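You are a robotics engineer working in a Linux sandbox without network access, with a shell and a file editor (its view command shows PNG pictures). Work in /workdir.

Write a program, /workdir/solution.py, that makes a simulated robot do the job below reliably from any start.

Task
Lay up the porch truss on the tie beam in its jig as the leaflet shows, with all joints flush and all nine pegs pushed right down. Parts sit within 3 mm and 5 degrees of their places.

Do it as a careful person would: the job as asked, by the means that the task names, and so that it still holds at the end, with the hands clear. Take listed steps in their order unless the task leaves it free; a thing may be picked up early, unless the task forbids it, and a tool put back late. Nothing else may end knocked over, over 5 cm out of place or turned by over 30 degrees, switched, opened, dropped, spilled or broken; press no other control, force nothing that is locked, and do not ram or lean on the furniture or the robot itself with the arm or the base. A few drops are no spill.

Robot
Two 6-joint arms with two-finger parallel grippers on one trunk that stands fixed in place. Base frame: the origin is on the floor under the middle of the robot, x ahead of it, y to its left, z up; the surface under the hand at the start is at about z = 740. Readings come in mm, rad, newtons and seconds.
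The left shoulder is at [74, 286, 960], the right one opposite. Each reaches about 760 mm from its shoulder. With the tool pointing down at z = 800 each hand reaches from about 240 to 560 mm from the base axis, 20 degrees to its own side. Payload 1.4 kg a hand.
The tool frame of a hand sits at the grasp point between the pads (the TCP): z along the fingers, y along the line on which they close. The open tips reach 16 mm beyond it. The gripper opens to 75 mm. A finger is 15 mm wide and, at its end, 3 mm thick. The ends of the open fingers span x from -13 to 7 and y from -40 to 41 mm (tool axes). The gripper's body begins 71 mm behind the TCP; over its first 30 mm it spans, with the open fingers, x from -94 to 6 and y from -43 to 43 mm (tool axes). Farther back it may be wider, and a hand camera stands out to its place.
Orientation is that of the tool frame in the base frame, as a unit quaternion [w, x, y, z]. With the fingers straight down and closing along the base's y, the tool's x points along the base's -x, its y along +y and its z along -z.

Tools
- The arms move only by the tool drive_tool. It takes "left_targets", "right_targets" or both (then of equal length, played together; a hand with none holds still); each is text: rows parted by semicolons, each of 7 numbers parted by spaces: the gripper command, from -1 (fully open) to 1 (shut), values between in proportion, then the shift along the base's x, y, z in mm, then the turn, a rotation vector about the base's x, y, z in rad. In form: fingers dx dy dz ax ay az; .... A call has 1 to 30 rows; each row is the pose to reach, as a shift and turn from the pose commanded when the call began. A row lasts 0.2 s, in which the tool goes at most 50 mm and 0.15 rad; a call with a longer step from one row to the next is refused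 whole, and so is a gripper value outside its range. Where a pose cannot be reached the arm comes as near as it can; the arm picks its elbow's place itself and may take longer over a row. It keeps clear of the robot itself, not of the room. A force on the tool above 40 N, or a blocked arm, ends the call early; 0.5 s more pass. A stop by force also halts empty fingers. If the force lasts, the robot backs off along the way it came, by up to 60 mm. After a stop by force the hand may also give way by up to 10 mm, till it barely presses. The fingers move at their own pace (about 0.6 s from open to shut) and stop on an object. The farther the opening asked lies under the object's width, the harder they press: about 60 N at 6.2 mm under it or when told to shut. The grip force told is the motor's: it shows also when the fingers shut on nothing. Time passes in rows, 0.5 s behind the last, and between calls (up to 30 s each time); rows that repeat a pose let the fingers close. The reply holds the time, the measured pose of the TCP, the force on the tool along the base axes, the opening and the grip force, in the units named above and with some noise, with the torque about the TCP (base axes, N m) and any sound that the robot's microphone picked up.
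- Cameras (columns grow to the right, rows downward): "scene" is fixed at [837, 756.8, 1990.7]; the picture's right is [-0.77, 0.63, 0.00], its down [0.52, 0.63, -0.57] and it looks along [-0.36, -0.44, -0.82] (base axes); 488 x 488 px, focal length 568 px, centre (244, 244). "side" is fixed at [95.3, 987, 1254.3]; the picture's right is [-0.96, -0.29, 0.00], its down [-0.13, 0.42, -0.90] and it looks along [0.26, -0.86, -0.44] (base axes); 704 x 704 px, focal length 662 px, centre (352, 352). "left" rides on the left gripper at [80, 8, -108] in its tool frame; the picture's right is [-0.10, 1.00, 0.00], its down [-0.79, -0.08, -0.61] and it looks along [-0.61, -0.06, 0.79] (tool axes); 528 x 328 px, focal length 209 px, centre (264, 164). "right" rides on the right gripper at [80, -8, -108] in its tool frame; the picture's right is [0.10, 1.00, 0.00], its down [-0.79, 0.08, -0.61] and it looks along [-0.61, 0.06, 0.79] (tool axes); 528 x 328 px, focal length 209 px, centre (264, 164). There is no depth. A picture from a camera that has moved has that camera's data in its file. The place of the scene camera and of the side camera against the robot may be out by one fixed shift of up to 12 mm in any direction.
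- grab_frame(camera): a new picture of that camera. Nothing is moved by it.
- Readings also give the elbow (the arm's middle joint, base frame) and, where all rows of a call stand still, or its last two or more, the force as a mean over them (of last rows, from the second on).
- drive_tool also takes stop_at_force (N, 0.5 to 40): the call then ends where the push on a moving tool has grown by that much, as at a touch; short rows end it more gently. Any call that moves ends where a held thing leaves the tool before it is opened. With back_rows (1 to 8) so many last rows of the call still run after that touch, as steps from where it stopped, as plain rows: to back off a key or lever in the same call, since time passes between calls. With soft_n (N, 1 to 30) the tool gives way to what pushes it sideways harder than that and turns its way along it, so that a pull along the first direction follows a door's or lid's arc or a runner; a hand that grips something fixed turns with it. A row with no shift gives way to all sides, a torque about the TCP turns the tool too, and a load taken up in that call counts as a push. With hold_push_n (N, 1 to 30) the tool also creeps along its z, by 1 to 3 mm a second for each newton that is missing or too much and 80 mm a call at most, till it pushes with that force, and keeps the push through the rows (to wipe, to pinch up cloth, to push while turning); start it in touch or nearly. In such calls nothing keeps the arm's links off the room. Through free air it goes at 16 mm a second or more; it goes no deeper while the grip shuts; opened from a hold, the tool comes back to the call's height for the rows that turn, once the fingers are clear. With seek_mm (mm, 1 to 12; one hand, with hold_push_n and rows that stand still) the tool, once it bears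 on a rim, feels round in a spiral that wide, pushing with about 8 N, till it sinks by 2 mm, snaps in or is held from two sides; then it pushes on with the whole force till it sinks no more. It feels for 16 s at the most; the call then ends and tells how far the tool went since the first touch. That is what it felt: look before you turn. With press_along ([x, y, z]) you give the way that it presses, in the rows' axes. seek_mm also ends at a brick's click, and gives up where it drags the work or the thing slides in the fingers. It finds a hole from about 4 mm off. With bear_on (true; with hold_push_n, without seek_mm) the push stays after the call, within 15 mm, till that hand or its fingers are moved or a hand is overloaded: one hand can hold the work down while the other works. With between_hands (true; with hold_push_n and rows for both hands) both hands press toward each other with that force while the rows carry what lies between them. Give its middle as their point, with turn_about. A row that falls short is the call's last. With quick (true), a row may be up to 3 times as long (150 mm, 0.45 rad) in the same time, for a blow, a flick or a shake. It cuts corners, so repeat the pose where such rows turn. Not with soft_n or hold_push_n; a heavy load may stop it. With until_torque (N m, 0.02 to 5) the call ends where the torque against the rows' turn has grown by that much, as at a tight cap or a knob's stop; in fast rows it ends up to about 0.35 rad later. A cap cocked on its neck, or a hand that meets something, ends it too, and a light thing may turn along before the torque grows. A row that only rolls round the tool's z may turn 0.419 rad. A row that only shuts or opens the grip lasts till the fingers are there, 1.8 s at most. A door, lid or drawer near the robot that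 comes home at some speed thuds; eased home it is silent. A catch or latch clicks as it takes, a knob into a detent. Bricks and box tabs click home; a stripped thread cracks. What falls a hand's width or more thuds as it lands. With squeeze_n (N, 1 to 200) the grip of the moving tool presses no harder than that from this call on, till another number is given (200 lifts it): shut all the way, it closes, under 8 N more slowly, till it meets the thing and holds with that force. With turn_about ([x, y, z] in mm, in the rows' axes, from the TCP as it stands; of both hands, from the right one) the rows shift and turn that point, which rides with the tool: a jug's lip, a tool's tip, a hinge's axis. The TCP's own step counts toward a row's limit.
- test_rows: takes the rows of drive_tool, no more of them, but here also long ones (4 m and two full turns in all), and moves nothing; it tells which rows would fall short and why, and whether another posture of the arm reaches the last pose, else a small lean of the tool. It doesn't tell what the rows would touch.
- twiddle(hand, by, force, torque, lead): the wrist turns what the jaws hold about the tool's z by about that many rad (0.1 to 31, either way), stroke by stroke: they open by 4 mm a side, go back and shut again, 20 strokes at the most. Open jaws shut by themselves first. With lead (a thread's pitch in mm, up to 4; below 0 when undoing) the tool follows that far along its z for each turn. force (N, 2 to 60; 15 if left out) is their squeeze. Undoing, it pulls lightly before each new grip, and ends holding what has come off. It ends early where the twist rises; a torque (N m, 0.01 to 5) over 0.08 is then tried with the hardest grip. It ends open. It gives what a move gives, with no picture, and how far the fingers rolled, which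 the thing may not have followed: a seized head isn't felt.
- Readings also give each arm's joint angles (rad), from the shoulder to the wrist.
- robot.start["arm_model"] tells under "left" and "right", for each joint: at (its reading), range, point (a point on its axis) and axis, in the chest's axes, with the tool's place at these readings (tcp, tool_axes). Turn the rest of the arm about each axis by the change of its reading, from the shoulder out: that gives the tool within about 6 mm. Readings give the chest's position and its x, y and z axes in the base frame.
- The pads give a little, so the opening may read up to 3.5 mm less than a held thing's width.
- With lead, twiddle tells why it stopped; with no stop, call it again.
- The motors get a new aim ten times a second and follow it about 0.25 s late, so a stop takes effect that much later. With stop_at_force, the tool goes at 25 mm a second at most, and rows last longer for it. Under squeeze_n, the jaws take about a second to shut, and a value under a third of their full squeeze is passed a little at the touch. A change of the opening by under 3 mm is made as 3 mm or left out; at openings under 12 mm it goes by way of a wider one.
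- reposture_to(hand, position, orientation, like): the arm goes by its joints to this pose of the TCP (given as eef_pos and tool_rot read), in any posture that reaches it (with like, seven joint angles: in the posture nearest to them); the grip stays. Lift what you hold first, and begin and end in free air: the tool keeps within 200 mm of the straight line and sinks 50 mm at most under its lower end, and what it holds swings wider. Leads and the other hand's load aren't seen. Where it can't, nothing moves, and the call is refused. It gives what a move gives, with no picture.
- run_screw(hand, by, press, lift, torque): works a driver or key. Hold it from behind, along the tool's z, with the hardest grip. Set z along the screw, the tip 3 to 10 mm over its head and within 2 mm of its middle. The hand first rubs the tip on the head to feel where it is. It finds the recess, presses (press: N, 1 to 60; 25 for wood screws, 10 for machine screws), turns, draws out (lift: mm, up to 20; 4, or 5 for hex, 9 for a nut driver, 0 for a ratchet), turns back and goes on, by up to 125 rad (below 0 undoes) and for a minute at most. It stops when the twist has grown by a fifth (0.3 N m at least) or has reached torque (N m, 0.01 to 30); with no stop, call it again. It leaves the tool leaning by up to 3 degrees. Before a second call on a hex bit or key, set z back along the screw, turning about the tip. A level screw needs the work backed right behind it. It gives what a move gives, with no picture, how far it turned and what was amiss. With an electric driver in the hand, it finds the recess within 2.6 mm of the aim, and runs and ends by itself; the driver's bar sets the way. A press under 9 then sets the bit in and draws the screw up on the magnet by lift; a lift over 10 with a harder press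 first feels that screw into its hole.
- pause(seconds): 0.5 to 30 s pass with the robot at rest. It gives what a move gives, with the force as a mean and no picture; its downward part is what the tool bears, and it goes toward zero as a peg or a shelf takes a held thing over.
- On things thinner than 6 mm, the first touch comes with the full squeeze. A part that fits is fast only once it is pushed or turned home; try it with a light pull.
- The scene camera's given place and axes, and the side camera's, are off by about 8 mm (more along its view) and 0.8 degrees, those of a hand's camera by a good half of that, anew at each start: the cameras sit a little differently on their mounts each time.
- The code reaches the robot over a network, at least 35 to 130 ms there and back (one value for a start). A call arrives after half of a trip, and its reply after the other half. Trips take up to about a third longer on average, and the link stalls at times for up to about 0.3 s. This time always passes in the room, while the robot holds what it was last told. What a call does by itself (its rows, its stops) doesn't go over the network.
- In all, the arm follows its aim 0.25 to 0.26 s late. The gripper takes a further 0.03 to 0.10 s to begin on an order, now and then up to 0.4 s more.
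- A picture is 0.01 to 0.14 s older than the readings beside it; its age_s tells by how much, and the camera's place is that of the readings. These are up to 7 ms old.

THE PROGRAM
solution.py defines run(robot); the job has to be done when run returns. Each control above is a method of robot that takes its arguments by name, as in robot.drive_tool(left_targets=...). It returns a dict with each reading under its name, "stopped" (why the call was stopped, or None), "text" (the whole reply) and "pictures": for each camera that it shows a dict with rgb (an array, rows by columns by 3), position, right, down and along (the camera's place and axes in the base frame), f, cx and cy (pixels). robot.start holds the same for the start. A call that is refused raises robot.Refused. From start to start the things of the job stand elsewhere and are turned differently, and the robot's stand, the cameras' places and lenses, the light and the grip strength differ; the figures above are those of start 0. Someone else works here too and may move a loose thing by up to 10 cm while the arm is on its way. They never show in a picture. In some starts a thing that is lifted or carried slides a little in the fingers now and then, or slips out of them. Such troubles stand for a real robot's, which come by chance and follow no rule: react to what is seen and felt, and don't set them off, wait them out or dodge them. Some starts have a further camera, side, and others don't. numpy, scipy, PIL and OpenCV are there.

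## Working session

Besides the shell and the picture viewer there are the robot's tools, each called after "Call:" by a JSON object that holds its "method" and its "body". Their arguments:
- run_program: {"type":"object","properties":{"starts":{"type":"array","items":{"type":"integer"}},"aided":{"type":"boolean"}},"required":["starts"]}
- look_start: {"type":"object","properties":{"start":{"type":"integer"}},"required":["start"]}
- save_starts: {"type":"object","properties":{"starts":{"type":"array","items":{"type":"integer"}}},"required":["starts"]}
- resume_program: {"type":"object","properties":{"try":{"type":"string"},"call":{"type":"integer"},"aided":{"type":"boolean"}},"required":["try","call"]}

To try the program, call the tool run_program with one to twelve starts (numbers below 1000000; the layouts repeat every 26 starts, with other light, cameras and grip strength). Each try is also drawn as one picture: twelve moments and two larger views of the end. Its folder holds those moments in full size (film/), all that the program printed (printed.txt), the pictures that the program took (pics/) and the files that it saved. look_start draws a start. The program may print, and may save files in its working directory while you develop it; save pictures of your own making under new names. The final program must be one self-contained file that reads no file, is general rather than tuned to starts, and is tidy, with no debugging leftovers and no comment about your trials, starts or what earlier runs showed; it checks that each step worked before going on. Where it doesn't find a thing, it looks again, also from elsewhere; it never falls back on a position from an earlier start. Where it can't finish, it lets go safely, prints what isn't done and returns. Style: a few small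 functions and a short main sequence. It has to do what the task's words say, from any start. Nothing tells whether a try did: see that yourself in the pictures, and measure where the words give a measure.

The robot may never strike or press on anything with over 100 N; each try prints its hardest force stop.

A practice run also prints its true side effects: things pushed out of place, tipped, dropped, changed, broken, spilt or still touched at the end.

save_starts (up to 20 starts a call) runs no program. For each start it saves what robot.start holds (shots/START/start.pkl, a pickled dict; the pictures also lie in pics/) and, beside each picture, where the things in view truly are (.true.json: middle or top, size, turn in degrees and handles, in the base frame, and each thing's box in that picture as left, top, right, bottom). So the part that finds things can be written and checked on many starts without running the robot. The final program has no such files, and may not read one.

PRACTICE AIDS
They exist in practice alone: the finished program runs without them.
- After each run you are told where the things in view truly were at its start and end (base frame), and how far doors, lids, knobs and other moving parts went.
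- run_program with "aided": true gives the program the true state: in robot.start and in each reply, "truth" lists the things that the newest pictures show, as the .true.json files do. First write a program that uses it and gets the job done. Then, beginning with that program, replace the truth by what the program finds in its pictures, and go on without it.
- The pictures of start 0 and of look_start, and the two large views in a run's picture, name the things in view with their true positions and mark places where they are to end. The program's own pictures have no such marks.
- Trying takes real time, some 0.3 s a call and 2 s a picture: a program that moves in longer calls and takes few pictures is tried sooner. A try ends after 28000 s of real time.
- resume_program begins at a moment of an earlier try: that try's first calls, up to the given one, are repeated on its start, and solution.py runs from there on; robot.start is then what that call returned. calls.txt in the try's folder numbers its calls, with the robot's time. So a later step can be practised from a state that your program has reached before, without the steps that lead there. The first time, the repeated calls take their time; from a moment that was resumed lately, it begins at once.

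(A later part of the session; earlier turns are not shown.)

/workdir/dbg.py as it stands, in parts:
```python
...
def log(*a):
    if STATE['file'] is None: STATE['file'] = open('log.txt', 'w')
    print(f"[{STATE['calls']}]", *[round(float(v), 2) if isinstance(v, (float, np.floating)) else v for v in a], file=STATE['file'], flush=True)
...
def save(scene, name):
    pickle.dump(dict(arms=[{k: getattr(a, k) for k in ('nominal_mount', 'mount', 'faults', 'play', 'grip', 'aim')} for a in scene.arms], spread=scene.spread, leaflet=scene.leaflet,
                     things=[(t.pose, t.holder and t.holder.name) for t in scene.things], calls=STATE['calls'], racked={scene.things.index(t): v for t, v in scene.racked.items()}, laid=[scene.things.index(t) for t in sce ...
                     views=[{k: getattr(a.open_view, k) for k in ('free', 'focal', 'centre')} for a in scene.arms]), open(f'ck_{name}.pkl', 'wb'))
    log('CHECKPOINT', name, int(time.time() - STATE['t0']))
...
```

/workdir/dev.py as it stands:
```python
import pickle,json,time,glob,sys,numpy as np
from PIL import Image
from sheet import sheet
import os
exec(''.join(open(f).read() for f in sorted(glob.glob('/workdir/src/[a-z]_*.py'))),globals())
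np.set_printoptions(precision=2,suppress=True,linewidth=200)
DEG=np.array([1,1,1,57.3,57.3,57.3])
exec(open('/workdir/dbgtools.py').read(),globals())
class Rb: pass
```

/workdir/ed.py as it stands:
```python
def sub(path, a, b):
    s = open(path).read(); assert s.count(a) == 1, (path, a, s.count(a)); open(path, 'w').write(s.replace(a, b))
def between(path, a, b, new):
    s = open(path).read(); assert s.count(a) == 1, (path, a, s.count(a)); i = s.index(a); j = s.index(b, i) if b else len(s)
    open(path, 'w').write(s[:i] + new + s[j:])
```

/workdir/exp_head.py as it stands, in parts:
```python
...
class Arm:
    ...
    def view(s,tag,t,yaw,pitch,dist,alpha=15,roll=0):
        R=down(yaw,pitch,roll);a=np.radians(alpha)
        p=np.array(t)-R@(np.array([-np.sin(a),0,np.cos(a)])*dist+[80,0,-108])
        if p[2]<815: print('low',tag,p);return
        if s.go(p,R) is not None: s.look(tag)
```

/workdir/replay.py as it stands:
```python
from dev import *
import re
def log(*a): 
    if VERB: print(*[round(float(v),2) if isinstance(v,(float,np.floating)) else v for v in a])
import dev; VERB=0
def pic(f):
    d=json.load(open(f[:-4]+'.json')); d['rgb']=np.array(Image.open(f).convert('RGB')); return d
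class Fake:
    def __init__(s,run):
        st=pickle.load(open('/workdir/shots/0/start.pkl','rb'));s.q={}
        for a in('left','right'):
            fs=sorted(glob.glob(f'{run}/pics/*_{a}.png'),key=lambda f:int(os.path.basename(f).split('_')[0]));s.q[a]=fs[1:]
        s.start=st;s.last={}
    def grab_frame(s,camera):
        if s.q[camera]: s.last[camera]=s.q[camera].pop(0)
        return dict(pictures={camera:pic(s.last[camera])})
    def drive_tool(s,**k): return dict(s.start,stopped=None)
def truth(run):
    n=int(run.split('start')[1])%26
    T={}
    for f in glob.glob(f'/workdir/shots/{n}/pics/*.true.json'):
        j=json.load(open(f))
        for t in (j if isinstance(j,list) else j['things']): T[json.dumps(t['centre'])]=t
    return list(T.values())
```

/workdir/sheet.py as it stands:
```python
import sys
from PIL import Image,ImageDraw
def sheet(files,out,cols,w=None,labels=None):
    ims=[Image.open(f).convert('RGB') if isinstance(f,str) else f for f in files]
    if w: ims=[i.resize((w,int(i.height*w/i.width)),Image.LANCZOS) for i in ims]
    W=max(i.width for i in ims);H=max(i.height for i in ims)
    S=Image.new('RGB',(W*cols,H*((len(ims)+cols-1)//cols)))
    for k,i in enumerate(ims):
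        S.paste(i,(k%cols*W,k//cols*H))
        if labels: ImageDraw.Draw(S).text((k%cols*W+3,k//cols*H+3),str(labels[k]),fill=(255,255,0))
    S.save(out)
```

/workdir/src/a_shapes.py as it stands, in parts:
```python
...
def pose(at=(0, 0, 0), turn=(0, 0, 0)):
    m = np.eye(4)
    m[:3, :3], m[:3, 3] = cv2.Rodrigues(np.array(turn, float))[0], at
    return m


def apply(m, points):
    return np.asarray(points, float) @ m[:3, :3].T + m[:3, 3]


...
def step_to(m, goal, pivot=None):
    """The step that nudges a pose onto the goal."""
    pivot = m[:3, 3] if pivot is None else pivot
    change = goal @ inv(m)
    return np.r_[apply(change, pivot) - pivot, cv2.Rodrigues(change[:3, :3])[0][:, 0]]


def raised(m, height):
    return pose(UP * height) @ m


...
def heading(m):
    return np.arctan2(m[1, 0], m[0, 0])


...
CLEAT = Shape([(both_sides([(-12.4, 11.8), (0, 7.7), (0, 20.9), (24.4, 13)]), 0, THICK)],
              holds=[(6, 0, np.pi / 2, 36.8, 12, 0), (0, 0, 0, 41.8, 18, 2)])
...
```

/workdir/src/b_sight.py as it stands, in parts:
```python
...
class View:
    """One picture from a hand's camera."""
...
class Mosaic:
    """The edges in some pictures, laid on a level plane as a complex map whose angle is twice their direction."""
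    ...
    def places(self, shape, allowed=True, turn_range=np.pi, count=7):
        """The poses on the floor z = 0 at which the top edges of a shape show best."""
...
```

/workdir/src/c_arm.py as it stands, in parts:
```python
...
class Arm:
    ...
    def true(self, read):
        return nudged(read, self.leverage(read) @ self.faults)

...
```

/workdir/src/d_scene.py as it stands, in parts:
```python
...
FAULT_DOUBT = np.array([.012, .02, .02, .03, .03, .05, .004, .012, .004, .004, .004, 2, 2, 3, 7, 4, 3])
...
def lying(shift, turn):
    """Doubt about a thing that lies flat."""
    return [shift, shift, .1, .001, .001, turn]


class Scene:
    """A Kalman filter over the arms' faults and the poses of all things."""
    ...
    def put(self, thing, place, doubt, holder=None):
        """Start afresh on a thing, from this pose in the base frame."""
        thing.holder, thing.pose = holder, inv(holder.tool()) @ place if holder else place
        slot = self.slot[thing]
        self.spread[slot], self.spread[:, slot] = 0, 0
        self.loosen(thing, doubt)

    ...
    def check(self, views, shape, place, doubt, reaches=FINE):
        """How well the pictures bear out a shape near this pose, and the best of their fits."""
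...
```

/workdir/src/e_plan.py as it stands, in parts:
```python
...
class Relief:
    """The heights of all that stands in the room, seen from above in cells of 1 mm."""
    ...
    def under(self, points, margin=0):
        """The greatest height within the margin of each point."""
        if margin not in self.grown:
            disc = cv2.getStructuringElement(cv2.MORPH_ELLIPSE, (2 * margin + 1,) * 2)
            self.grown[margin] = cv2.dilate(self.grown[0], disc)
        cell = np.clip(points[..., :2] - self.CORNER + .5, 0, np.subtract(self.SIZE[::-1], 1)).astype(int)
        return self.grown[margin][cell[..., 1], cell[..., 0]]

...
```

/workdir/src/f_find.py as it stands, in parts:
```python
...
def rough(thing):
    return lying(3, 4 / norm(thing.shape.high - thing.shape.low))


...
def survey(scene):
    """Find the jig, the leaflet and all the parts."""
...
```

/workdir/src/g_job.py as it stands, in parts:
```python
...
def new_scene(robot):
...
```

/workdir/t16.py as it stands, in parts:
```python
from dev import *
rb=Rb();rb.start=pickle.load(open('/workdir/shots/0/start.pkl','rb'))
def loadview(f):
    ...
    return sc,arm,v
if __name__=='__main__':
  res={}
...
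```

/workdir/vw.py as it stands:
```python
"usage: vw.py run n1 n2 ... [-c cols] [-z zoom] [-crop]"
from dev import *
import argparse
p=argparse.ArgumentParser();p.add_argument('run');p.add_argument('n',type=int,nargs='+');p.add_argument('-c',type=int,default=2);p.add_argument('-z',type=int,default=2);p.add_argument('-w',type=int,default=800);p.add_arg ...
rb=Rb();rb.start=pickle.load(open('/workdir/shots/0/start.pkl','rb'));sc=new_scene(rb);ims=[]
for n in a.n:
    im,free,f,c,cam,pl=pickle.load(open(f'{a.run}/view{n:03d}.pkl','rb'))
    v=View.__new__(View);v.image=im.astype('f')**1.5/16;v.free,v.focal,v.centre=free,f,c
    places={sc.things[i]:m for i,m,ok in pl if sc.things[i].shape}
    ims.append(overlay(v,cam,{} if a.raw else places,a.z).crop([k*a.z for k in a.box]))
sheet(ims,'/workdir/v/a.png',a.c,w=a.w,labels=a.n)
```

Call:
{"method": "run_program", "body": {"starts": [33,60,35,36,37,39,42,44]}}

```text
start 33: the program ran to its end; ended at 764 s after 479 calls; force stops 0; side effects: none; picture: runs/021_start33/film.png
truly, at the start (base frame, mm): wide king post middle [450.0, 457.0, 755.0], turned -11.0 degrees; long rafter middle [516.0, 195.0, 755.0], turned 135.0 degrees; long rafter middle [520.0, -197.0, 755.0], turned -135.0 degrees; red strut middle [330.0, -409.0, 755.0], turned -15.0 degrees; red strut middle [537.0, -480.0, 755.0], turned 179.0 degrees; dovetailed cleat middle [520.0, 258.0, 755.0], turned -74.0 degrees; dovetailed cleat middle [626.0, 170.0, 755.0], turned -52.0 degrees; short peg middle [533.0, -304.0, 775.0], turned -62.0 degrees; short peg middle [550.0, -336.0, 775.0], turned -62.0 degrees; short peg middle [566.0, -368.0, 775.0], turned -62.0 degrees; short peg middle [565.0, -287.0, 775.0], turned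 -62.0 degrees; short peg middle [582.0, -319.0, 775.0], turned -62.0 degrees; short peg middle [598.0, -351.0, 775.0], turned -62.0 degrees; short peg middle [597.0, -271.0, 775.0], turned -62.0 degrees; short peg middle [614.0, -303.0, 775.0], turned -62.0 degrees; short peg middle [630.0, -335.0, 775.0], turned -62.0 degrees
truly, at the end (base frame, mm): wide king post middle [454.0, -10.0, 764.0], turned 0.0 degrees; long rafter middle [438.0, 118.0, 764.0], turned 135.0 degrees; long rafter middle [438.0, -137.0, 764.0], turned -135.0 degrees; red strut middle [432.0, 37.0, 764.0], turned 45.0 degrees; red strut middle [433.0, -56.0, 764.0], turned -45.0 degrees; dovetailed cleat middle [447.0, 145.0, 764.0], turned -45.0 degrees; dovetailed cleat middle [447.0, -164.0, 764.0], turned -135.0 degrees; short peg middle [335.0, -240.0, 777.0], turned 21.0 degrees; short peg middle [476.0, -99.0, 777.0], turned -22.0 degrees; short peg middle [401.0, -24.0, 776.0], turned -21.0 degrees; short peg middle [551.0, -24.0, 776.0], turned -67.0 degrees; short peg middle [335.0, -9.0, 777.0], turned -90.0 degrees; short peg middle [400.0, 5.0, 776.0], turned -44.0 degrees; short peg middle [550.0, 5.0, 776.0], turned -67.0 degrees; short peg middle [475.0, 81.0, 776.0], turned -67.0 degrees; short peg middle [335.0, 221.0, 777.0], turned -112.0 degrees
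ALL DONE

start 60: the program ran to its end; ended at 233 s after 93 calls; force stops 0; side effects: none; picture: runs/021_start60/film.png
truly, at the start (base frame, mm): wide king post middle [394.0, 426.0, 755.0], turned 3.0 degrees; long rafter middle [491.0, 159.0, 755.0], turned 123.0 degrees; long rafter middle [467.0, -248.0, 755.0], turned -134.0 degrees; red strut middle [328.0, -532.0, 755.0], turned 110.0 degrees; red strut middle [584.0, -596.0, 755.0], turned 110.0 degrees; dovetailed cleat middle [500.0, 282.0, 755.0], turned -80.0 degrees; dovetailed cleat middle [545.0, 180.0, 755.0], turned -62.0 degrees; short peg middle [467.0, -348.0, 775.0], turned -54.0 degrees; short peg middle [488.0, -377.0, 775.0], turned -54.0 degrees; short peg middle [509.0, -406.0, 775.0], turned -54.0 degrees; short peg middle [496.0, -327.0, 775.0], turned -54.0 degrees; short peg middle [517.0, -356.0, 775.0], turned -54.0 degrees; short peg middle [538.0, -385.0, 775.0], turned -54.0 degrees; short peg middle [526.0, -306.0, 775.0], turned -54.0 degrees; short peg middle [547.0, -335.0, 775.0], turned -54.0 degrees; short peg middle [568.0, -364.0, 775.0], turned -54.0 degrees
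truly, at the end (base frame, mm): wide king post middle [394.0, 426.0, 755.0], turned 3.0 degrees; long rafter middle [491.0, 159.0, 755.0], turned 123.0 degrees; long rafter middle [467.0, -248.0, 755.0], turned -134.0 degrees; red strut middle [328.0, -532.0, 755.0], turned 110.0 degrees; red strut middle [584.0, -596.0, 755.0], turned 110.0 degrees; dovetailed cleat middle [500.0, 282.0, 755.0], turned -80.0 degrees; dovetailed cleat middle [545.0, 180.0, 755.0], turned -62.0 degrees; short peg middle [467.0, -348.0, 775.0], turned -54.0 degrees; short peg middle [488.0, -377.0, 775.0], turned -54.0 degrees; short peg middle [509.0, -406.0, 775.0], turned -54.0 degrees; short peg middle [496.0, -327.0, 775.0], turned -54.0 degrees; short peg middle [517.0, -356.0, 775.0], turned -54.0 degrees; short peg middle [538.0, -385.0, 775.0], turned -54.0 degrees; short peg middle [526.0, -306.0, 775.0], turned -54.0 degrees; short peg middle [547.0, -335.0, 775.0], turned -54.0 degrees; short peg middle [568.0, -364.0, 775.0], turned -54.0 degrees
ouble(f'the {missing[0].name} was not found')
<run_path>.Trouble: the cleat was not found

start 35: the program ran to its end; ended at 199 s after 91 calls; force stops 0; side effects: truss king is still touched; picture: runs/021_start35/film.png
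truly, at the start (base frame, mm): wide king post middle [357.0, 466.0, 755.0], turned 22.0 degrees; long rafter middle [431.0, 181.0, 755.0], turned 125.0 degrees; long rafter middle [416.0, -265.0, 755.0], turned -135.0 degrees; red strut middle [521.0, -549.0, 755.0], turned 40.0 degrees; red strut middle [273.0, -538.0, 755.0], turned 177.0 degrees; dovetailed cleat middle [353.0, 210.0, 755.0], turned -84.0 degrees; dovetailed cleat middle [476.0, 232.0, 755.0], turned -101.0 degrees; short peg middle [489.0, -308.0, 775.0], turned -91.0 degrees; short peg middle [489.0, -344.0, 775.0], turned -91.0 degrees; short peg middle [488.0, -380.0, 775.0], turned -91.0 degrees; short peg middle [525.0, -308.0, 775.0], turned -91.0 degrees; short peg middle [525.0, -344.0, 775.0], turned -91.0 degrees; short peg middle [524.0, -380.0, 775.0], turned -91.0 degrees; short peg middle [561.0, -309.0, 775.0], turned -91.0 degrees; short peg middle [561.0, -345.0, 775.0], turned -91.0 degrees; short peg middle [560.0, -381.0, 775.0], turned -91.0 degrees
truly, at the end (base frame, mm): wide king post middle [355.0, -60.0, 836.0], turned -1.0 degrees; long rafter middle [431.0, 181.0, 755.0], turned 125.0 degrees; long rafter middle [416.0, -265.0, 755.0], turned -135.0 degrees; red strut middle [521.0, -549.0, 755.0], turned 40.0 degrees; red strut middle [273.0, -538.0, 755.0], turned 177.0 degrees; dovetailed cleat middle [353.0, 210.0, 755.0], turned -84.0 degrees; dovetailed cleat middle [476.0, 232.0, 755.0], turned -101.0 degrees; short peg middle [489.0, -308.0, 775.0], turned -91.0 degrees; short peg middle [489.0, -344.0, 775.0], turned -91.0 degrees; short peg middle [488.0, -380.0, 775.0], turned -91.0 degrees; short peg middle [525.0, -308.0, 775.0], turned -91.0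 degrees; short peg middle [525.0, -344.0, 775.0], turned -91.0 degrees; short peg middle [524.0, -380.0, 775.0], turned -91.0 degrees; short peg middle [561.0, -309.0, 775.0], turned -91.0 degrees; short peg middle [561.0, -345.0, 775.0], turned -91.0 degrees; short peg middle [560.0, -381.0, 775.0], turned -91.0 degrees
Refused: row 1 steps farther than a row can; nothing moved

start 36: the program ran to its end; ended at 770 s after 488 calls; force stops 0; side effects: none; picture: runs/021_start36/film.png
truly, at the start (base frame, mm): wide king post middle [448.0, 497.0, 755.0], turned 15.0 degrees; long rafter middle [516.0, 194.0, 755.0], turned 135.0 degrees; long rafter middle [516.0, -215.0, 755.0], turned -135.0 degrees; red strut middle [454.0, -526.0, 755.0], turned -116.0 degrees; red strut middle [601.0, -493.0, 755.0], turned -7.0 degrees; dovetailed cleat middle [429.0, 344.0, 755.0], turned -66.0 degrees; dovetailed cleat middle [639.0, 226.0, 755.0], turned -62.0 degrees; short peg middle [552.0, -287.0, 775.0], turned -113.0 degrees; short peg middle [539.0, -320.0, 775.0], turned -113.0 degrees; short peg middle [525.0, -354.0, 775.0], turned -113.0 degrees; short peg middle [586.0, -301.0, 775.0], turned -113.0 degrees; short peg middle [572.0, -334.0, 775.0], turned -113.0 degrees; short peg middle [558.0, -368.0, 775.0], turned -113.0 degrees; short peg middle [619.0, -315.0, 775.0], turned -113.0 degrees; short peg middle [605.0, -348.0, 775.0], turned -113.0 degrees; short peg middle [591.0, -381.0, 775.0], turned -113.0 degrees
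truly, at the end (base frame, mm): wide king post middle [454.0, -10.0, 764.0], turned 0.0 degrees; long rafter middle [438.0, 117.0, 764.0], turned 135.0 degrees; long rafter middle [438.0, -138.0, 764.0], turned -135.0 degrees; red strut middle [433.0, 37.0, 764.0], turned 45.0 degrees; red strut middle [432.0, -56.0, 764.0], turned -45.0 degrees; dovetailed cleat middle [447.0, 144.0, 764.0], turned -45.0 degrees; dovetailed cleat middle [447.0, -165.0, 764.0], turned -137.0 degrees; short peg middle [551.0, -25.0, 776.0], turned -67.0 degrees; short peg middle [476.0, -99.0, 776.0], turned -90.0 degrees; short peg middle [335.0, -241.0, 777.0], turned 158.0 degrees; short peg middle [551.0, 4.0, 776.0], turned -67.0 degrees; short peg middle [335.0, -10.0, 776.0], turned 135.0 degrees; short peg middle [401.0, -24.0, 776.0], turned -67.0 degrees; short peg middle [335.0, 220.0, 776.0], turned -44.0 degrees; short peg middle [476.0, 80.0, 776.0], turned -45.0 degrees; short peg middle [401.0, 4.0, 776.0], turned -112.0 degrees
ALL DONE

start 37: the program ran to its end; ended at 826 s after 520 calls; force stops 0; side effects: none; picture: runs/021_start37/film.png
truly, at the start (base frame, mm): wide king post middle [430.0, 351.0, 755.0], turned -22.0 degrees; long rafter middle [651.0, 214.0, 755.0], turned -90.0 degrees; long rafter middle [521.0, -302.0, 755.0], turned -136.0 degrees; red strut middle [312.0, -570.0, 755.0], turned 58.0 degrees; red strut middle [514.0, -616.0, 755.0], turned -175.0 degrees; dovetailed cleat middle [445.0, 168.0, 755.0], turned -25.0 degrees; dovetailed cleat middle [548.0, 209.0, 755.0], turned -82.0 degrees; short peg middle [510.0, -425.0, 775.0], turned -130.0 degrees; short peg middle [487.0, -453.0, 775.0],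 turned -130.0 degrees; short peg middle [464.0, -481.0, 775.0], turned -130.0 degrees; short peg middle [537.0, -448.0, 775.0], turned -130.0 degrees; short peg middle [514.0, -476.0, 775.0], turned -130.0 degrees; short peg middle [491.0, -504.0, 775.0], turned -130.0 degrees; short peg middle [565.0, -471.0, 775.0], turned -130.0 degrees; short peg middle [542.0, -499.0, 775.0], turned -130.0 degrees; short peg middle [519.0, -527.0, 775.0], turned -130.0 degrees
truly, at the end (base frame, mm): wide king post middle [454.0, -110.0, 764.0], turned 0.0 degrees; long rafter middle [438.0, 17.0, 764.0], turned 135.0 degrees; long rafter middle [438.0, -238.0, 764.0], turned -135.0 degrees; red strut middle [433.0, -63.0, 764.0], turned 45.0 degrees; red strut middle [433.0, -157.0, 764.0], turned -45.0 degrees; dovetailed cleat middle [447.0, -265.0, 764.0], turned -136.0 degrees; dovetailed cleat middle [447.0, 44.0, 764.0], turned -45.0 degrees; short peg middle [550.0, -124.0, 776.0], turned -89.0 degrees; short peg middle [476.0, -200.0, 777.0], turned 71.0 degrees; short peg middle [335.0, -341.0, 776.0], turned -180.0 degrees; short peg middle [551.0, -96.0, 776.0], turned -66.0 degrees; short peg middle [335.0, -110.0, 776.0], turned -89.0 degrees; short peg middle [401.0, -124.0, 776.0], turned 1.0 degrees; short peg middle [335.0, 120.0, 776.0], turned -88.0 degrees; short peg middle [476.0, -20.0, 777.0], turned -89.0 degrees; short peg middle [401.0, -95.0, 776.0], turned 114.0 degrees
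ALL DONE

start 39: the program ran to its end; ended at 716 s after 448 calls; force stops 0; side effects: none; picture: runs/021_start39/film.png
truly, at the start (base frame, mm): wide king post middle [373.0, 335.0, 755.0], turned 6.0 degrees; long rafter middle [421.0, 110.0, 755.0], turned 136.0 degrees; long rafter middle [416.0, -315.0, 755.0], turned -135.0 degrees; red strut middle [329.0, -533.0, 755.0], turned 17.0 degrees; red strut middle [432.0, -624.0, 755.0], turned -170.0 degrees; dovetailed cleat middle [422.0, 204.0, 755.0], turned -84.0 degrees; dovetailed cleat middle [522.0, 103.0, 755.0], turned -66.0 degrees; short peg middle [580.0, -368.0, 775.0], turned -126.0 degrees; short peg middle [558.0, -397.0, 775.0], turned -126.0 degrees; short peg middle [537.0, -426.0, 775.0], turned -126.0 degrees; short peg middle [609.0, -389.0, 775.0], turned -126.0 degrees; short peg middle [588.0, -418.0, 775.0], turned -126.0 degrees; short peg middle [566.0, -447.0, 775.0], turned -126.0 degrees; short peg middle [638.0, -410.0, 775.0], turned -126.0 degrees; short peg middle [617.0, -439.0, 775.0], turned -126.0 degrees; short peg middle [596.0, -468.0, 775.0], turned -126.0 degrees
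truly, at the end (base frame, mm): wide king post middle [354.0, -110.0, 764.0], turned 0.0 degrees; long rafter middle [338.0, 17.0, 764.0], turned 135.0 degrees; long rafter middle [338.0, -238.0, 764.0], turned -135.0 degrees; red strut middle [332.0, -64.0, 764.0], turned 45.0 degrees; red strut middle [332.0, -156.0, 764.0], turned -46.0 degrees; dovetailed cleat middle [347.0, 44.0, 764.0], turned -45.0 degrees; dovetailed cleat middle [347.0, -265.0, 764.0], turned -134.0 degrees; short peg middle [450.0, -124.0, 777.0], turned -111.0 degrees; short peg middle [375.0, -199.0, 777.0], turned -158.0 degrees; short peg middle [235.0, -341.0, 776.0], turned -67.0 degrees; short peg middle [451.0, -96.0, 776.0], turned -67.0 degrees; short peg middle [235.0, -110.0, 777.0], turned 1.0 degrees; short peg middle [301.0, -124.0, 776.0], turned -23.0 degrees; short peg middle [234.0, 120.0, 776.0], turned 1.0 degrees; short peg middle [375.0, -21.0, 776.0], turned -110.0 degrees; short peg middle [300.0, -96.0, 777.0], turned -22.0 degrees
ALL DONE

start 42: the program ran to its end; ended at 824 s after 489 calls; force stops 0; side effects: none; picture: runs/021_start42/film.png
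truly, at the start (base frame, mm): wide king post middle [433.0, 347.0, 755.0], turned 168.0 degrees; long rafter middle [475.0, 58.0, 755.0], turned 133.0 degrees; long rafter middle [474.0, -292.0, 755.0], turned -135.0 degrees; red strut middle [290.0, -516.0, 755.0], turned -2.0 degrees; red strut middle [409.0, -604.0, 755.0], turned 173.0 degrees; dovetailed cleat middle [533.0, 231.0, 755.0], turned -72.0 degrees; dovetailed cleat middle [603.0, 68.0, 755.0], turned -128.0 degrees; short peg middle [466.0, -450.0, 775.0], turned -70.0 degrees; short peg middle [479.0, -484.0, 775.0], turned -70.0 degrees; short peg middle [491.0, -517.0, 775.0], turned -70.0 degrees; short peg middle [500.0, -437.0, 775.0], turned -70.0 degrees; short peg middle [513.0, -471.0, 775.0], turned -70.0 degrees; short peg middle [525.0, -505.0, 775.0], turned -70.0 degrees; short peg middle [534.0, -425.0, 775.0], turned -70.0 degrees; short peg middle [547.0, -459.0, 775.0], turned -70.0 degrees; short peg middle [559.0, -493.0, 775.0], turned -70.0 degrees
truly, at the end (base frame, mm): wide king post middle [404.0, -110.0, 764.0], turned 0.0 degrees; long rafter middle [388.0, 17.0, 764.0], turned 135.0 degrees; long rafter middle [388.0, -238.0, 764.0], turned -135.0 degrees; red strut middle [383.0, -64.0, 764.0], turned 45.0 degrees; red strut middle [383.0, -157.0, 764.0], turned -46.0 degrees; dovetailed cleat middle [397.0, 44.0, 764.0], turned -43.0 degrees; dovetailed cleat middle [398.0, -265.0, 764.0], turned -133.0 degrees; short peg middle [284.0, -341.0, 776.0], turned 45.0 degrees; short peg middle [426.0, -200.0, 777.0], turned 45.0 degrees; short peg middle [351.0, -124.0, 777.0], turned -46.0 degrees; short peg middle [501.0, -125.0, 776.0], turned 0.0 degrees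; short peg middle [285.0, -110.0, 777.0], turned -45.0 degrees; short peg middle [351.0, -96.0, 776.0], turned -47.0 degrees; short peg middle [501.0, -96.0, 776.0], turned 0.0 degrees; short peg middle [426.0, -21.0, 776.0], turned -21.0 degrees; short peg middle [285.0, 120.0, 776.0], turned 23.0 degrees
ALL DONE

start 44: the program ran to its end; ended at 929 s after 548 calls; force stops 0; side effects: none; picture: runs/021_start44/film.png
truly, at the start (base frame, mm): wide king post middle [377.0, 591.0, 755.0], turned 3.0 degrees; long rafter middle [467.0, 351.0, 755.0], turned 134.0 degrees; long rafter middle [473.0, -39.0, 755.0], turned -134.0 degrees; red strut middle [369.0, -395.0, 755.0], turned 109.0 degrees; red strut middle [619.0, -317.0, 755.0], turned 166.0 degrees; dovetailed cleat middle [545.0, 481.0, 755.0], turned -67.0 degrees; dovetailed cleat middle [458.0, 482.0, 755.0], turned -78.0 degrees; short peg middle [529.0, -103.0, 775.0], turned -119.0 degrees; short peg middle [511.0, -134.0, 775.0], turned -119.0 degrees; short peg middle [494.0, -165.0, 775.0], turned -119.0 degrees; short peg middle [560.0, -120.0, 775.0], turned -119.0 degrees; short peg middle [543.0, -152.0, 775.0], turned -119.0 degrees; short peg middle [525.0, -183.0, 775.0], turned -119.0 degrees; short peg middle [592.0, -138.0, 775.0], turned -119.0 degrees; short peg middle [574.0, -169.0, 775.0], turned -119.0 degrees; short peg middle [556.0, -201.0, 775.0], turned -119.0 degrees
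truly, at the end (base frame, mm): wide king post middle [404.0, 141.0, 764.0], turned 0.0 degrees; long rafter middle [387.0, 268.0, 764.0], turned 135.0 degrees; long rafter middle [388.0, 14.0, 764.0], turned -135.0 degrees; red strut middle [382.0, 187.0, 764.0], turned 45.0 degrees; red strut middle [382.0, 95.0, 764.0], turned -45.0 degrees; dovetailed cleat middle [398.0, -14.0, 764.0], turned -134.0 degrees; dovetailed cleat middle [397.0, 296.0, 764.0], turned -44.0 degrees; short peg middle [500.0, 155.0, 777.0], turned -21.0 degrees; short peg middle [500.0, 127.0, 777.0], turned -109.0 degrees; short peg middle [285.0, -90.0, 777.0], turned -44.0 degrees; short peg middle [425.0, 230.0, 777.0], turned -70.0 degrees; short peg middle [350.0, 127.0, 776.0], turned -67.0 degrees; short peg middle [425.0, 52.0, 776.0], turned -90.0 degrees; short peg middle [284.0, 371.0, 777.0], turned -87.0 degrees; short peg middle [350.0, 155.0, 776.0], turned -67.0 degrees; short peg middle [285.0, 141.0, 777.0], turned -22.0 degrees
ALL DONE
```

```bash
cd /workdir
cat > g.sh <<'EOF'
#!/bin/bash
# digest of the odd events of a run
cd /workdir; for d in runs/$1_start*; do echo -n "${d#runs/}: "; awk '/==/{n=$3 $4; sub(/(left|right)$/,"",n)} /STUCK/{printf "STUCK(%s) ",n} /TROUBLE|wide|again|!!|Error|Refused|Trouble/{printf "%s | ",substr($0,1,90)} /SITS False/{if(n!="peg")printf "%s | ",substr($0,1,30)} /ALL DONE/{printf "DONE"} END{print ""}' $d/log.txt; done
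EOF
chmod +x g.sh; ./g.sh 021; cut -c1-100 runs/021_start60/log.txt | tr '\n' '|'; echo; sed -n '/== king/,$p' runs/021_start35/log.txt | cut -c1-170
```

```text
021_start33: [338]   wide look None | DONE
021_start35: [62]   wide look None | [62] TROUBLE the king post is not where it was 75.0 | [77]   wide look None | [88] !! None time_s: 195.9 left_eef_pos: [358.0, -71.1, 786.6] left_tool_rot: [-0.09, 0.03 | STUCK(kingpost) [90] !! None time_s: 199.2 left_eef_pos: [357.0, -68.8, 849.8] left_tool_rot: [-0.065, 0.0 | [90] run:1206 experiment:1212 build:1132 lay:1108 work_in:1067 travel:762 follow:495 send: | 
021_start36: DONE
021_start37: STUCK(cleat) DONE
021_start39: [324]   wide look None | DONE
021_start42: DONE
021_start44: DONE
021_start60: [93] run:1206 experiment:1211 survey:898 Trouble('the cleat was not found') | 
[24] jig 0.85 611.78|[49] jig 0.86 582.91|[49] hint king post 0.86|[49] found king post 0.86|[49] hint right rafter 0.83|[49] found right rafter 0.83|[49] hint left rafter 0.36|[55] found left rafter 0.66|[55] hint peg rack 0.86|[55] found peg rack 0.86|[55] hint left strut 0.9|[62] found left strut 0.88|[62] hint right strut 0.86|[67] found right strut 0.83|[67] hint cleat 0.63|[72] found cleat 0.82|[72] hint cleat 0.53|[77] found cleat 0.51|[77] hint cleat 0.32|[85] found cleat 0.19|[85] hint cleat 0.34|[89] found cleat 0.28|[89] hint cleat 0.3|[93] found cleat 0.26|[93] run:1206 experiment:1211 survey:898 Trouble('the cleat was not found')|[93] real seconds 266.97|
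[59] == king post left 54 0 0 True [229.21 -63.69 748.95]
[62]   wide look None
[62] TROUBLE the king post is not where it was 75.0
[66] hint king post 0.83
[66] found king post 0.83
[66] == king post left 54 0 0 True [229.19 -63.71 748.95]
[72]   off [-0.2   0.23 -0.83  0.11  0.21 -0.25] s 0.86
[73] closed 53.7
[77]   wide look None
[81]   off [-0.92  2.23 -4.9   0.17  0.8  -0.37] s 0.92 slid [  0.97   0.07   1.5    0.02 -15.57  -0.02]
[82]    want  -8.0  -4.0  26.0  -6.9  -6.3   0.4 | read  -8.0  -3.6  27.0  -7.2  -6.0   0.2 | F   3.0  -3.5  -2.3
[83]    want  -8.0   6.5  26.0  -6.9  -6.3   0.4 | read  -8.2   1.0  26.1  -7.7  -6.0   1.0 | F   6.1  -7.3  -3.2
[84]    want  -8.0   3.7  19.0  -1.7  -6.3   0.1 | read  -6.8   0.4  20.1  -3.0  -6.3   0.2 | F  -6.2   6.9  -2.3
[85]    want  -6.0   0.0  15.0   0.0  -6.3  -0.0 | read  -5.1  -0.1  16.1  -0.8  -6.2  -0.2 | F  -7.8   9.4  -1.6
[86]    want   7.0  -0.0  14.5   0.0  -6.3  -0.0 | read   4.8   0.5  16.8  -0.3  -6.0  -0.4 | F  -7.9   7.7  -1.5
[87]    want   4.0   0.0   9.0   0.0  -3.4  -0.0 | read   1.3   0.4  10.9  -0.3  -3.5  -0.3 | F  -2.8   1.5  -0.4
[88] !! None time_s: 195.9 left_eef_pos: [358.0, -71.1, 786.6] left_tool_rot: [-0.09, 0.035, 0.995, -0.014] left_ft_force: [-3.6, 3.7, -0.9] left_torque: [-0.23, -0.16, 0
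[88]    want   0.0   0.0  -3.0   0.0   0.0   0.0 | read   1.0  -1.7   4.7  -1.4  -2.5  -0.6 | F  -3.6   3.7  -0.9
[88] STUCK
[90] !! None time_s: 199.2 left_eef_pos: [357.0, -68.8, 849.8] left_tool_rot: [-0.065, 0.037, 0.997, -0.024] left_ft_force: [5.7, -4.2, -3.8] left_torque: [-0.03, -0.01, 
[90] run:1206 experiment:1212 build:1132 lay:1108 work_in:1067 travel:762 follow:495 send:485 call:1155 call:68 _answer:54 Refused('row 1 steps farther than a row can; no
[90] real seconds 287.09
```

```bash
cd /workdir; sed -n '86,92p' runs/021_start35/calls.txt | cut -c1-420; python vw.py runs/021_start60 35 36 28 29 -c 2 -w 800 -z 2; python - <<'EOF'
import glob
print(sorted(glob.glob('/workdir/runs/021_start60/view*'))[-1])
EOF
```

```text
86 193.2 s drive_tool
87 194.8 s drive_tool
88 195.9 s drive_tool
89 197.7 s drive_tool
90 199.2 s drive_tool
/workdir/runs/021_start60/view039.pkl
```

View /workdir/v/a.png

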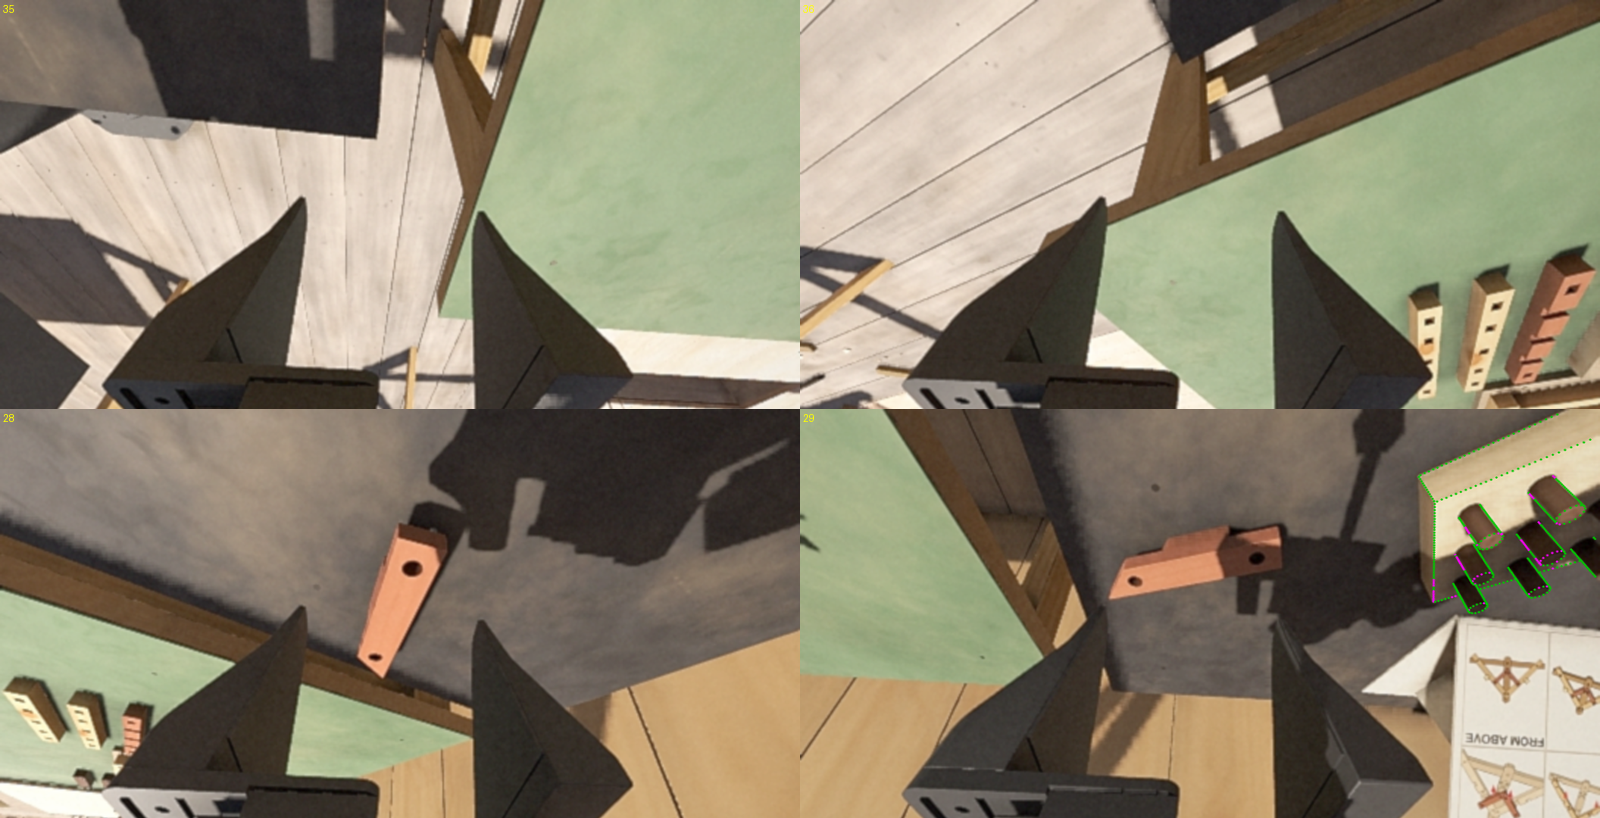

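```bash
cd /workdir; python vw.py runs/021_start60 24 25 32 33 -c 2 -w 800 -z 2
```

```text
(no output)
```

View /workdir/v/a.png

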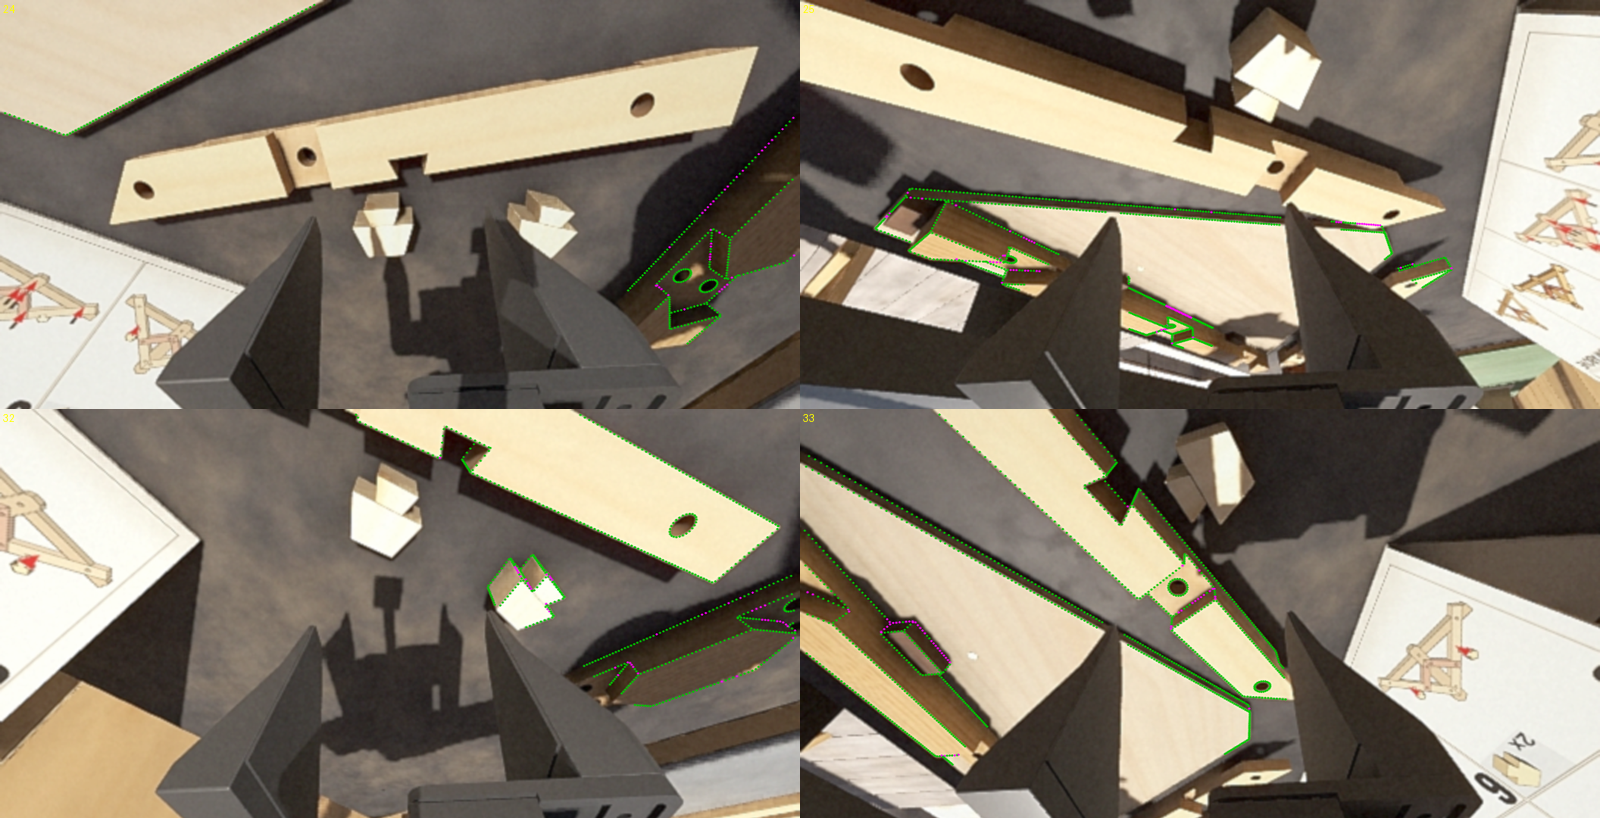

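```bash
cd /workdir; cat t16.py | head -20; cat > t21.py <<'EOF'
from dev import *
import dev
def load(run,ns):
    rb=Rb();rb.start=pickle.load(open('/workdir/shots/0/start.pkl','rb'));sc=new_scene(rb);vs=[]
    sc.spread[:34,:34]*=1e-3; sc.leaflet=pose((900,0,740))
    for n in ns:
        im,free,f,c,cam,pl=pickle.load(open(f'{run}/view{n:03d}.pkl','rb'))
        v=View.__new__(View);v.image=im.astype('f')**1.5/16;v.free,v.focal,v.centre,v.camera=free,f,c,cam
        v.arm=sc.arms[0 if cam[1,3]>0 else 1]; v.read=cam@inv(v.arm.mount); vs.append(v)
        for i,m,ok in pl:
            if sc.things[i] is not sc.probe: sc.put(sc.things[i],m,lying(.3,.002))
    return sc,vs
if __name__=='__main__':
    sc,vs=load('runs/021_start60',[32,33]); c=np.array([535,180]); thing=sc.cleats[1] if sc.cleats[1].pose is None else sc.cleats[0]
    m=Mosaic(vs,770,c-50,c+50); ims=[]
    for place in m.places(CLEAT,Relief(sc).under(m.grid,4)<751):
        place=raised(place,740); sup=[sc.check([v],CLEAT,place,rough(thing)) for v in vs]
        print(apply(place,CLEAT.middle), np.degrees(heading(place)).round(), [(round(s,2),round(f.score),apply(f.places[sc.probe],CLEAT.middle)[:2],np.degrees(heading(f.places[sc.probe])).round()) for s,f in sup])
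    a=abs(m.field[...,0]+1j*m.field[...,1]); Image.fromarray((a/a.max()*255).astype('u1')).resize((400,400)).save('v/a.png')
EOF
python t21.py | sed "s/np.float64//g; s/array//g; s/[()']//g"
```

```text
from dev import *
rb=Rb();rb.start=pickle.load(open('/workdir/shots/0/start.pkl','rb'))
def loadview(f):
    sc=new_scene(rb);arm=sc.arms[0]
    im,free,fo,c,cam,pl=pickle.load(open(f,'rb'))
    v=View.__new__(View);v.image=im.astype('f')**1.5/16;v.free,v.focal,v.centre=free,fo,c
    v.read=cam@inv(arm.mount);v.arm=arm;v.camera=cam;sc.spread[:34,:34]*=1e-4
    for i,m,ok in pl:
        if sc.things[i].shape: sc.put(sc.things[i],m,lying(1,.005))
    return sc,arm,v
if __name__=='__main__':
  res={}
  for run in ('018_start0','018_start1','018_start2'):
    for f in sorted(glob.glob(f'runs/{run}/view*.pkl'))[28::3]:
        sc,arm,v=loadview(f);tool=v.read[:3,3]
        fit=sc.fit(arm,v,sc.known())
        for t in fit.edges:
            if t.name!='peg' and fit.count[t]>60: res.setdefault(t.name.split()[-1],[]).append((fit.support[t],fit.weak[t]))
        t=min(sc.things[1:2]+sc.things[3:7],key=lambda t:norm(t.middle()-tool))
        if norm(t.middle()-tool)<70 and t.pose[2,3]<742:
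[533. 181. 755.] 26.0 [0.81, 68, [533.1 , 181.28], 28.0, 0.77, 49, [532.84, 180.97], 28.0]
[554. 229. 755.] -48.0 [0.11, -26, [554.87, 229.01], -46.0, 0.0, 0, [554., 229.], -48.0]
[560. 208. 755.] -65.0 [0.14, -22, [560.44, 207.48], -66.0, 0.08, -6, [559.85, 207.57], -66.0]
[536. 151. 755.] -151.0 [0.19, -2, [535.4 , 150.75], -152.0, 0.23, -12, [535.52, 150.77], -151.0]
[551. 166. 755.] -14.0 [0.11, -32, [547.04, 165.9 ], -15.0, 0.21, -17, [550.66, 165.64], -16.0]
[566. 166. 755.] -25.0 [0.05, -38, [565.94, 167.04], -27.0, 0.2, -17, [565.78, 165.79], -22.0]
[536. 199. 755.] 49.0 [0.13, -24, [536.54, 199.02], 49.0, 0.1, -8, [534.83, 200.61], 49.0]
```

```bash
cd /workdir; cat > t22.py <<'EOF'
import replay,dev; from replay import *
dev.travel=lambda *a:None
_s=Scene.study
def st(self,arm,view,*a,**k):
    out=_s(self,arm,view,*a,**k); L.append(f"{arm.name[0]}{norm(step_to(arm.true(view.read)@arm.mount,view.camera)[:3]):.0f}/{np.degrees(norm(arm.play[3:])):.1f}/{self.last.support.get(self.jig,0):.1f}".replace('0.','.')); return out
if os.environ.get('V'): Scene.study=st
for run in sys.argv[1:]:
    t0=time.time();rb=Fake(run); sc=new_scene(rb); L=[]
    dev.log=lambda *a:L.append(' '.join(f'{v:.2f}' if isinstance(v,float) else str(v)[:7] for v in a))
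    try: survey(sc)
    except Trouble as e: print('TROUBLE',e)
    print(run,int(time.time()-t0),'s',' '.join(L))
    print(sc.arms[0].faults/FAULT_DOUBT)
EOF
V=1 python t22.py runs/021_start60
```

```text
runs/021_start60 48 s jig 0.85 611.83 l0/.2/.9 l0/.2/.9 l0/.2/.8 l1/.3/.9 l2/.6/.9 l1/.5/.8 l1/.2/.7 l1/.2/1.0 l1/.3/.8 l0/.0/.0 l0/.0/.0 l0/.0/.0 jig 0.86 583.44 r0/.1/.9 r1/.1/.9 r1/.2/.9 r1/.3/.9 r0/.1/1.0 r1/.4/.9 r1/.3/.7 r0/.2/.9 r1/.1/.8 r0/.0/.0 r0/.0/.0 r0/.0/.0 hint king po 0.86 found king po 0.86 hint right r 0.84 found right r 0.84 hint left ra 0.37 l6/1.2/1.0 l2/.2/.8 found left ra 0.51 hint left ra 0.33 l1/.3/.6 l1/.4/.0 found left ra 0.76 hint peg rac 0.86 found peg rac 0.86 hint left st 0.90 r0/.1/.9 r1/.3/.8 found left st 0.88 hint right s 0.86 r0/.0/.0 r1/.3/.0 found right s 0.83 hint cleat 0.80 found cleat 0.80 hint cleat 0.43 l2/.7/.0 l4/.7/.8 found cleat 0.68 l2/.4/.9 l3/.5/.9 l2/.3/.8 l2/.1/.9 l3/.5/.9 l2/.5/.8 l1/.2/.7 l2/.4/1.0 l3/.5/.8 l2/.5/.0 l2/.4/.0 l2/.4/.0 r1/.2/.9 r0/.1/.9 r1/.1/.9 r1/.3/.9 r1/.2/1.0 r1/.3/.9 r1/.2/.7 r1/.2/.9 r1/.1/.8 r1/.3/.0 r0/.2/.0 r0/.2/.0
[ 1.02  0.4   0.44  2.2   1.34 -0.28 -0.68 -0.32  0.11 -0.02 -0.06  0.1   0.47 -2.46  0.42  0.63 -2.35]
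```

```bash
cd /workdir; cat > t23.py <<'EOF'
from dev import *
A=[];B=[]
for d in sorted(glob.glob('runs/02*')):
    fs=sorted(glob.glob(d+'/ck_*.pkl'),key=lambda f:int(f.split('_')[-1][:-4]))
    if len(fs)<8: continue
    a,b=(pickle.load(open(f,'rb')) for f in (fs[0],fs[-1]))
    for k in (0,1): A.append(a['arms'][k]['faults']/FAULT_DOUBT); B.append(b['arms'][k]['faults']/FAULT_DOUBT)
A,B=np.array(A),np.array(B); np.set_printoptions(precision=1)
print(len(A)); print('mean0',A.mean(0)); print('sd0  ',A.std(0)); print('mean1',B.mean(0)); print('sd1  ',B.std(0)); print('drift',(B-A).std(0))
EOF
python t23.py; python vw.py runs/021_start60 2 3 4 5 -c 2 -w 800 -z 2
```

```text
18
mean0 [-0.2  0.5  0.3 -0.2 -0.1 -0.  -0.2 -1.2  0.2 -0.5 -0.  -0.5  0.  -0.2  0.2  0.  -0.3]
sd0   [0.5 0.3 0.3 0.7 0.7 0.9 0.3 0.3 0.5 0.4 0.1 0.1 0.2 0.2 0.4 0.3 0.1]
mean1 [-0.2  0.6  0.3 -0.2 -0.1 -0.  -0.  -1.3  0.4  0.   0.  -0.4 -0.  -0.   0.2  0.1  0. ]
sd1   [0.5 0.2 0.3 0.9 0.7 0.9 0.4 0.4 0.4 0.5 0.1 0.1 0.2 0.2 0.4 0.4 0.4]
drift [0.1 0.1 0.2 0.2 0.  0.  0.1 0.1 0.3 0.3 0.  0.2 0.2 0.2 0.1 0.1 0.5]
```

View /workdir/v/a.png

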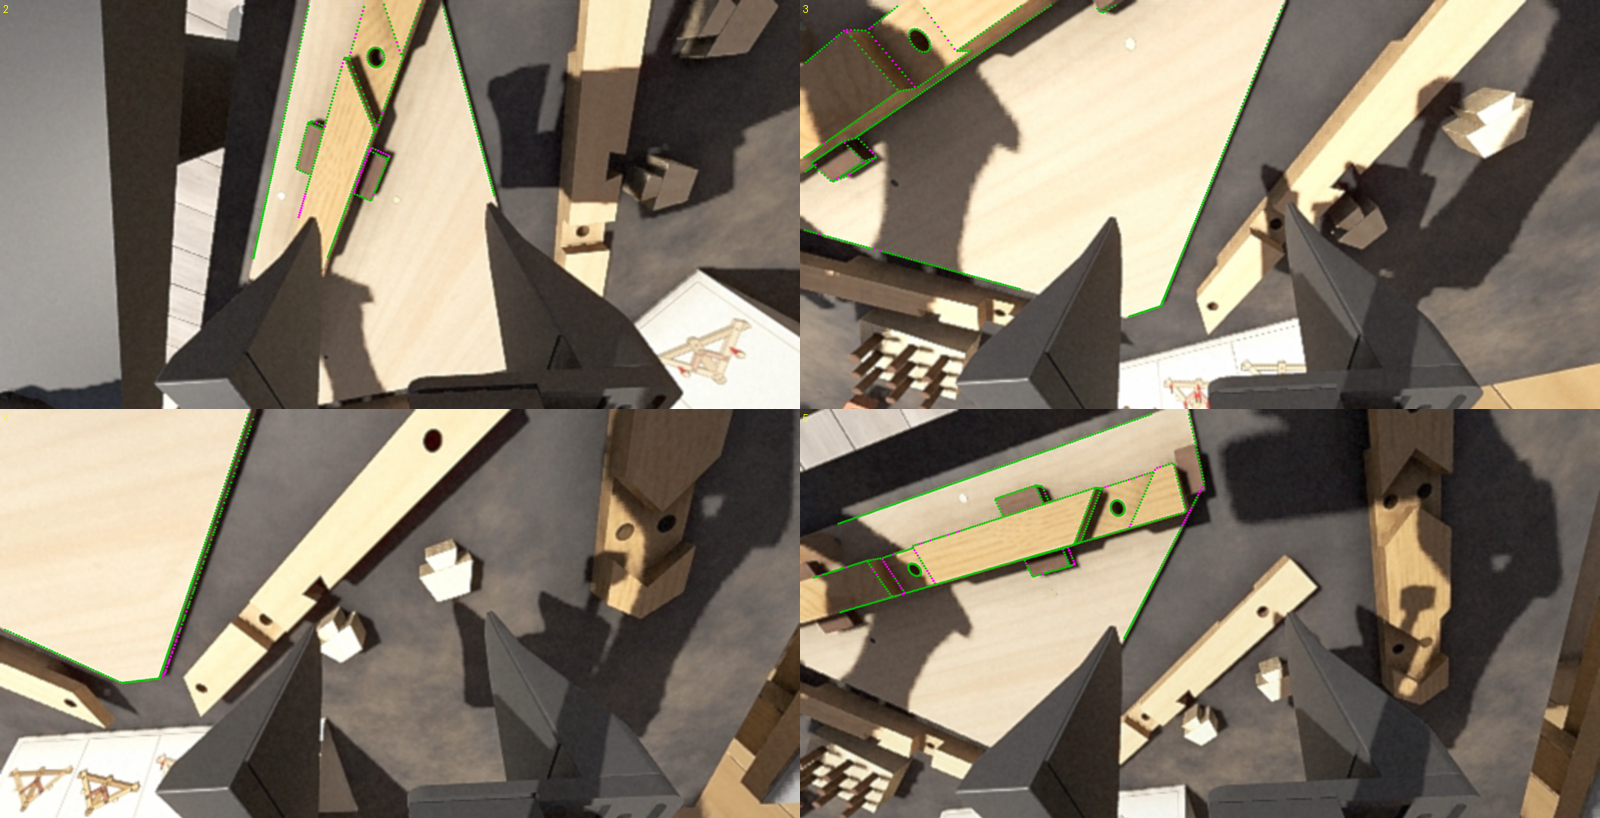

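Call:
{"method": "save_starts", "body": {"starts": [60]}}

```text
shots/60: start.pkl, pics/000_scene.true.json, pics/000_right.true.json, pics/000_left.true.json, pics/000_side.true.json
```

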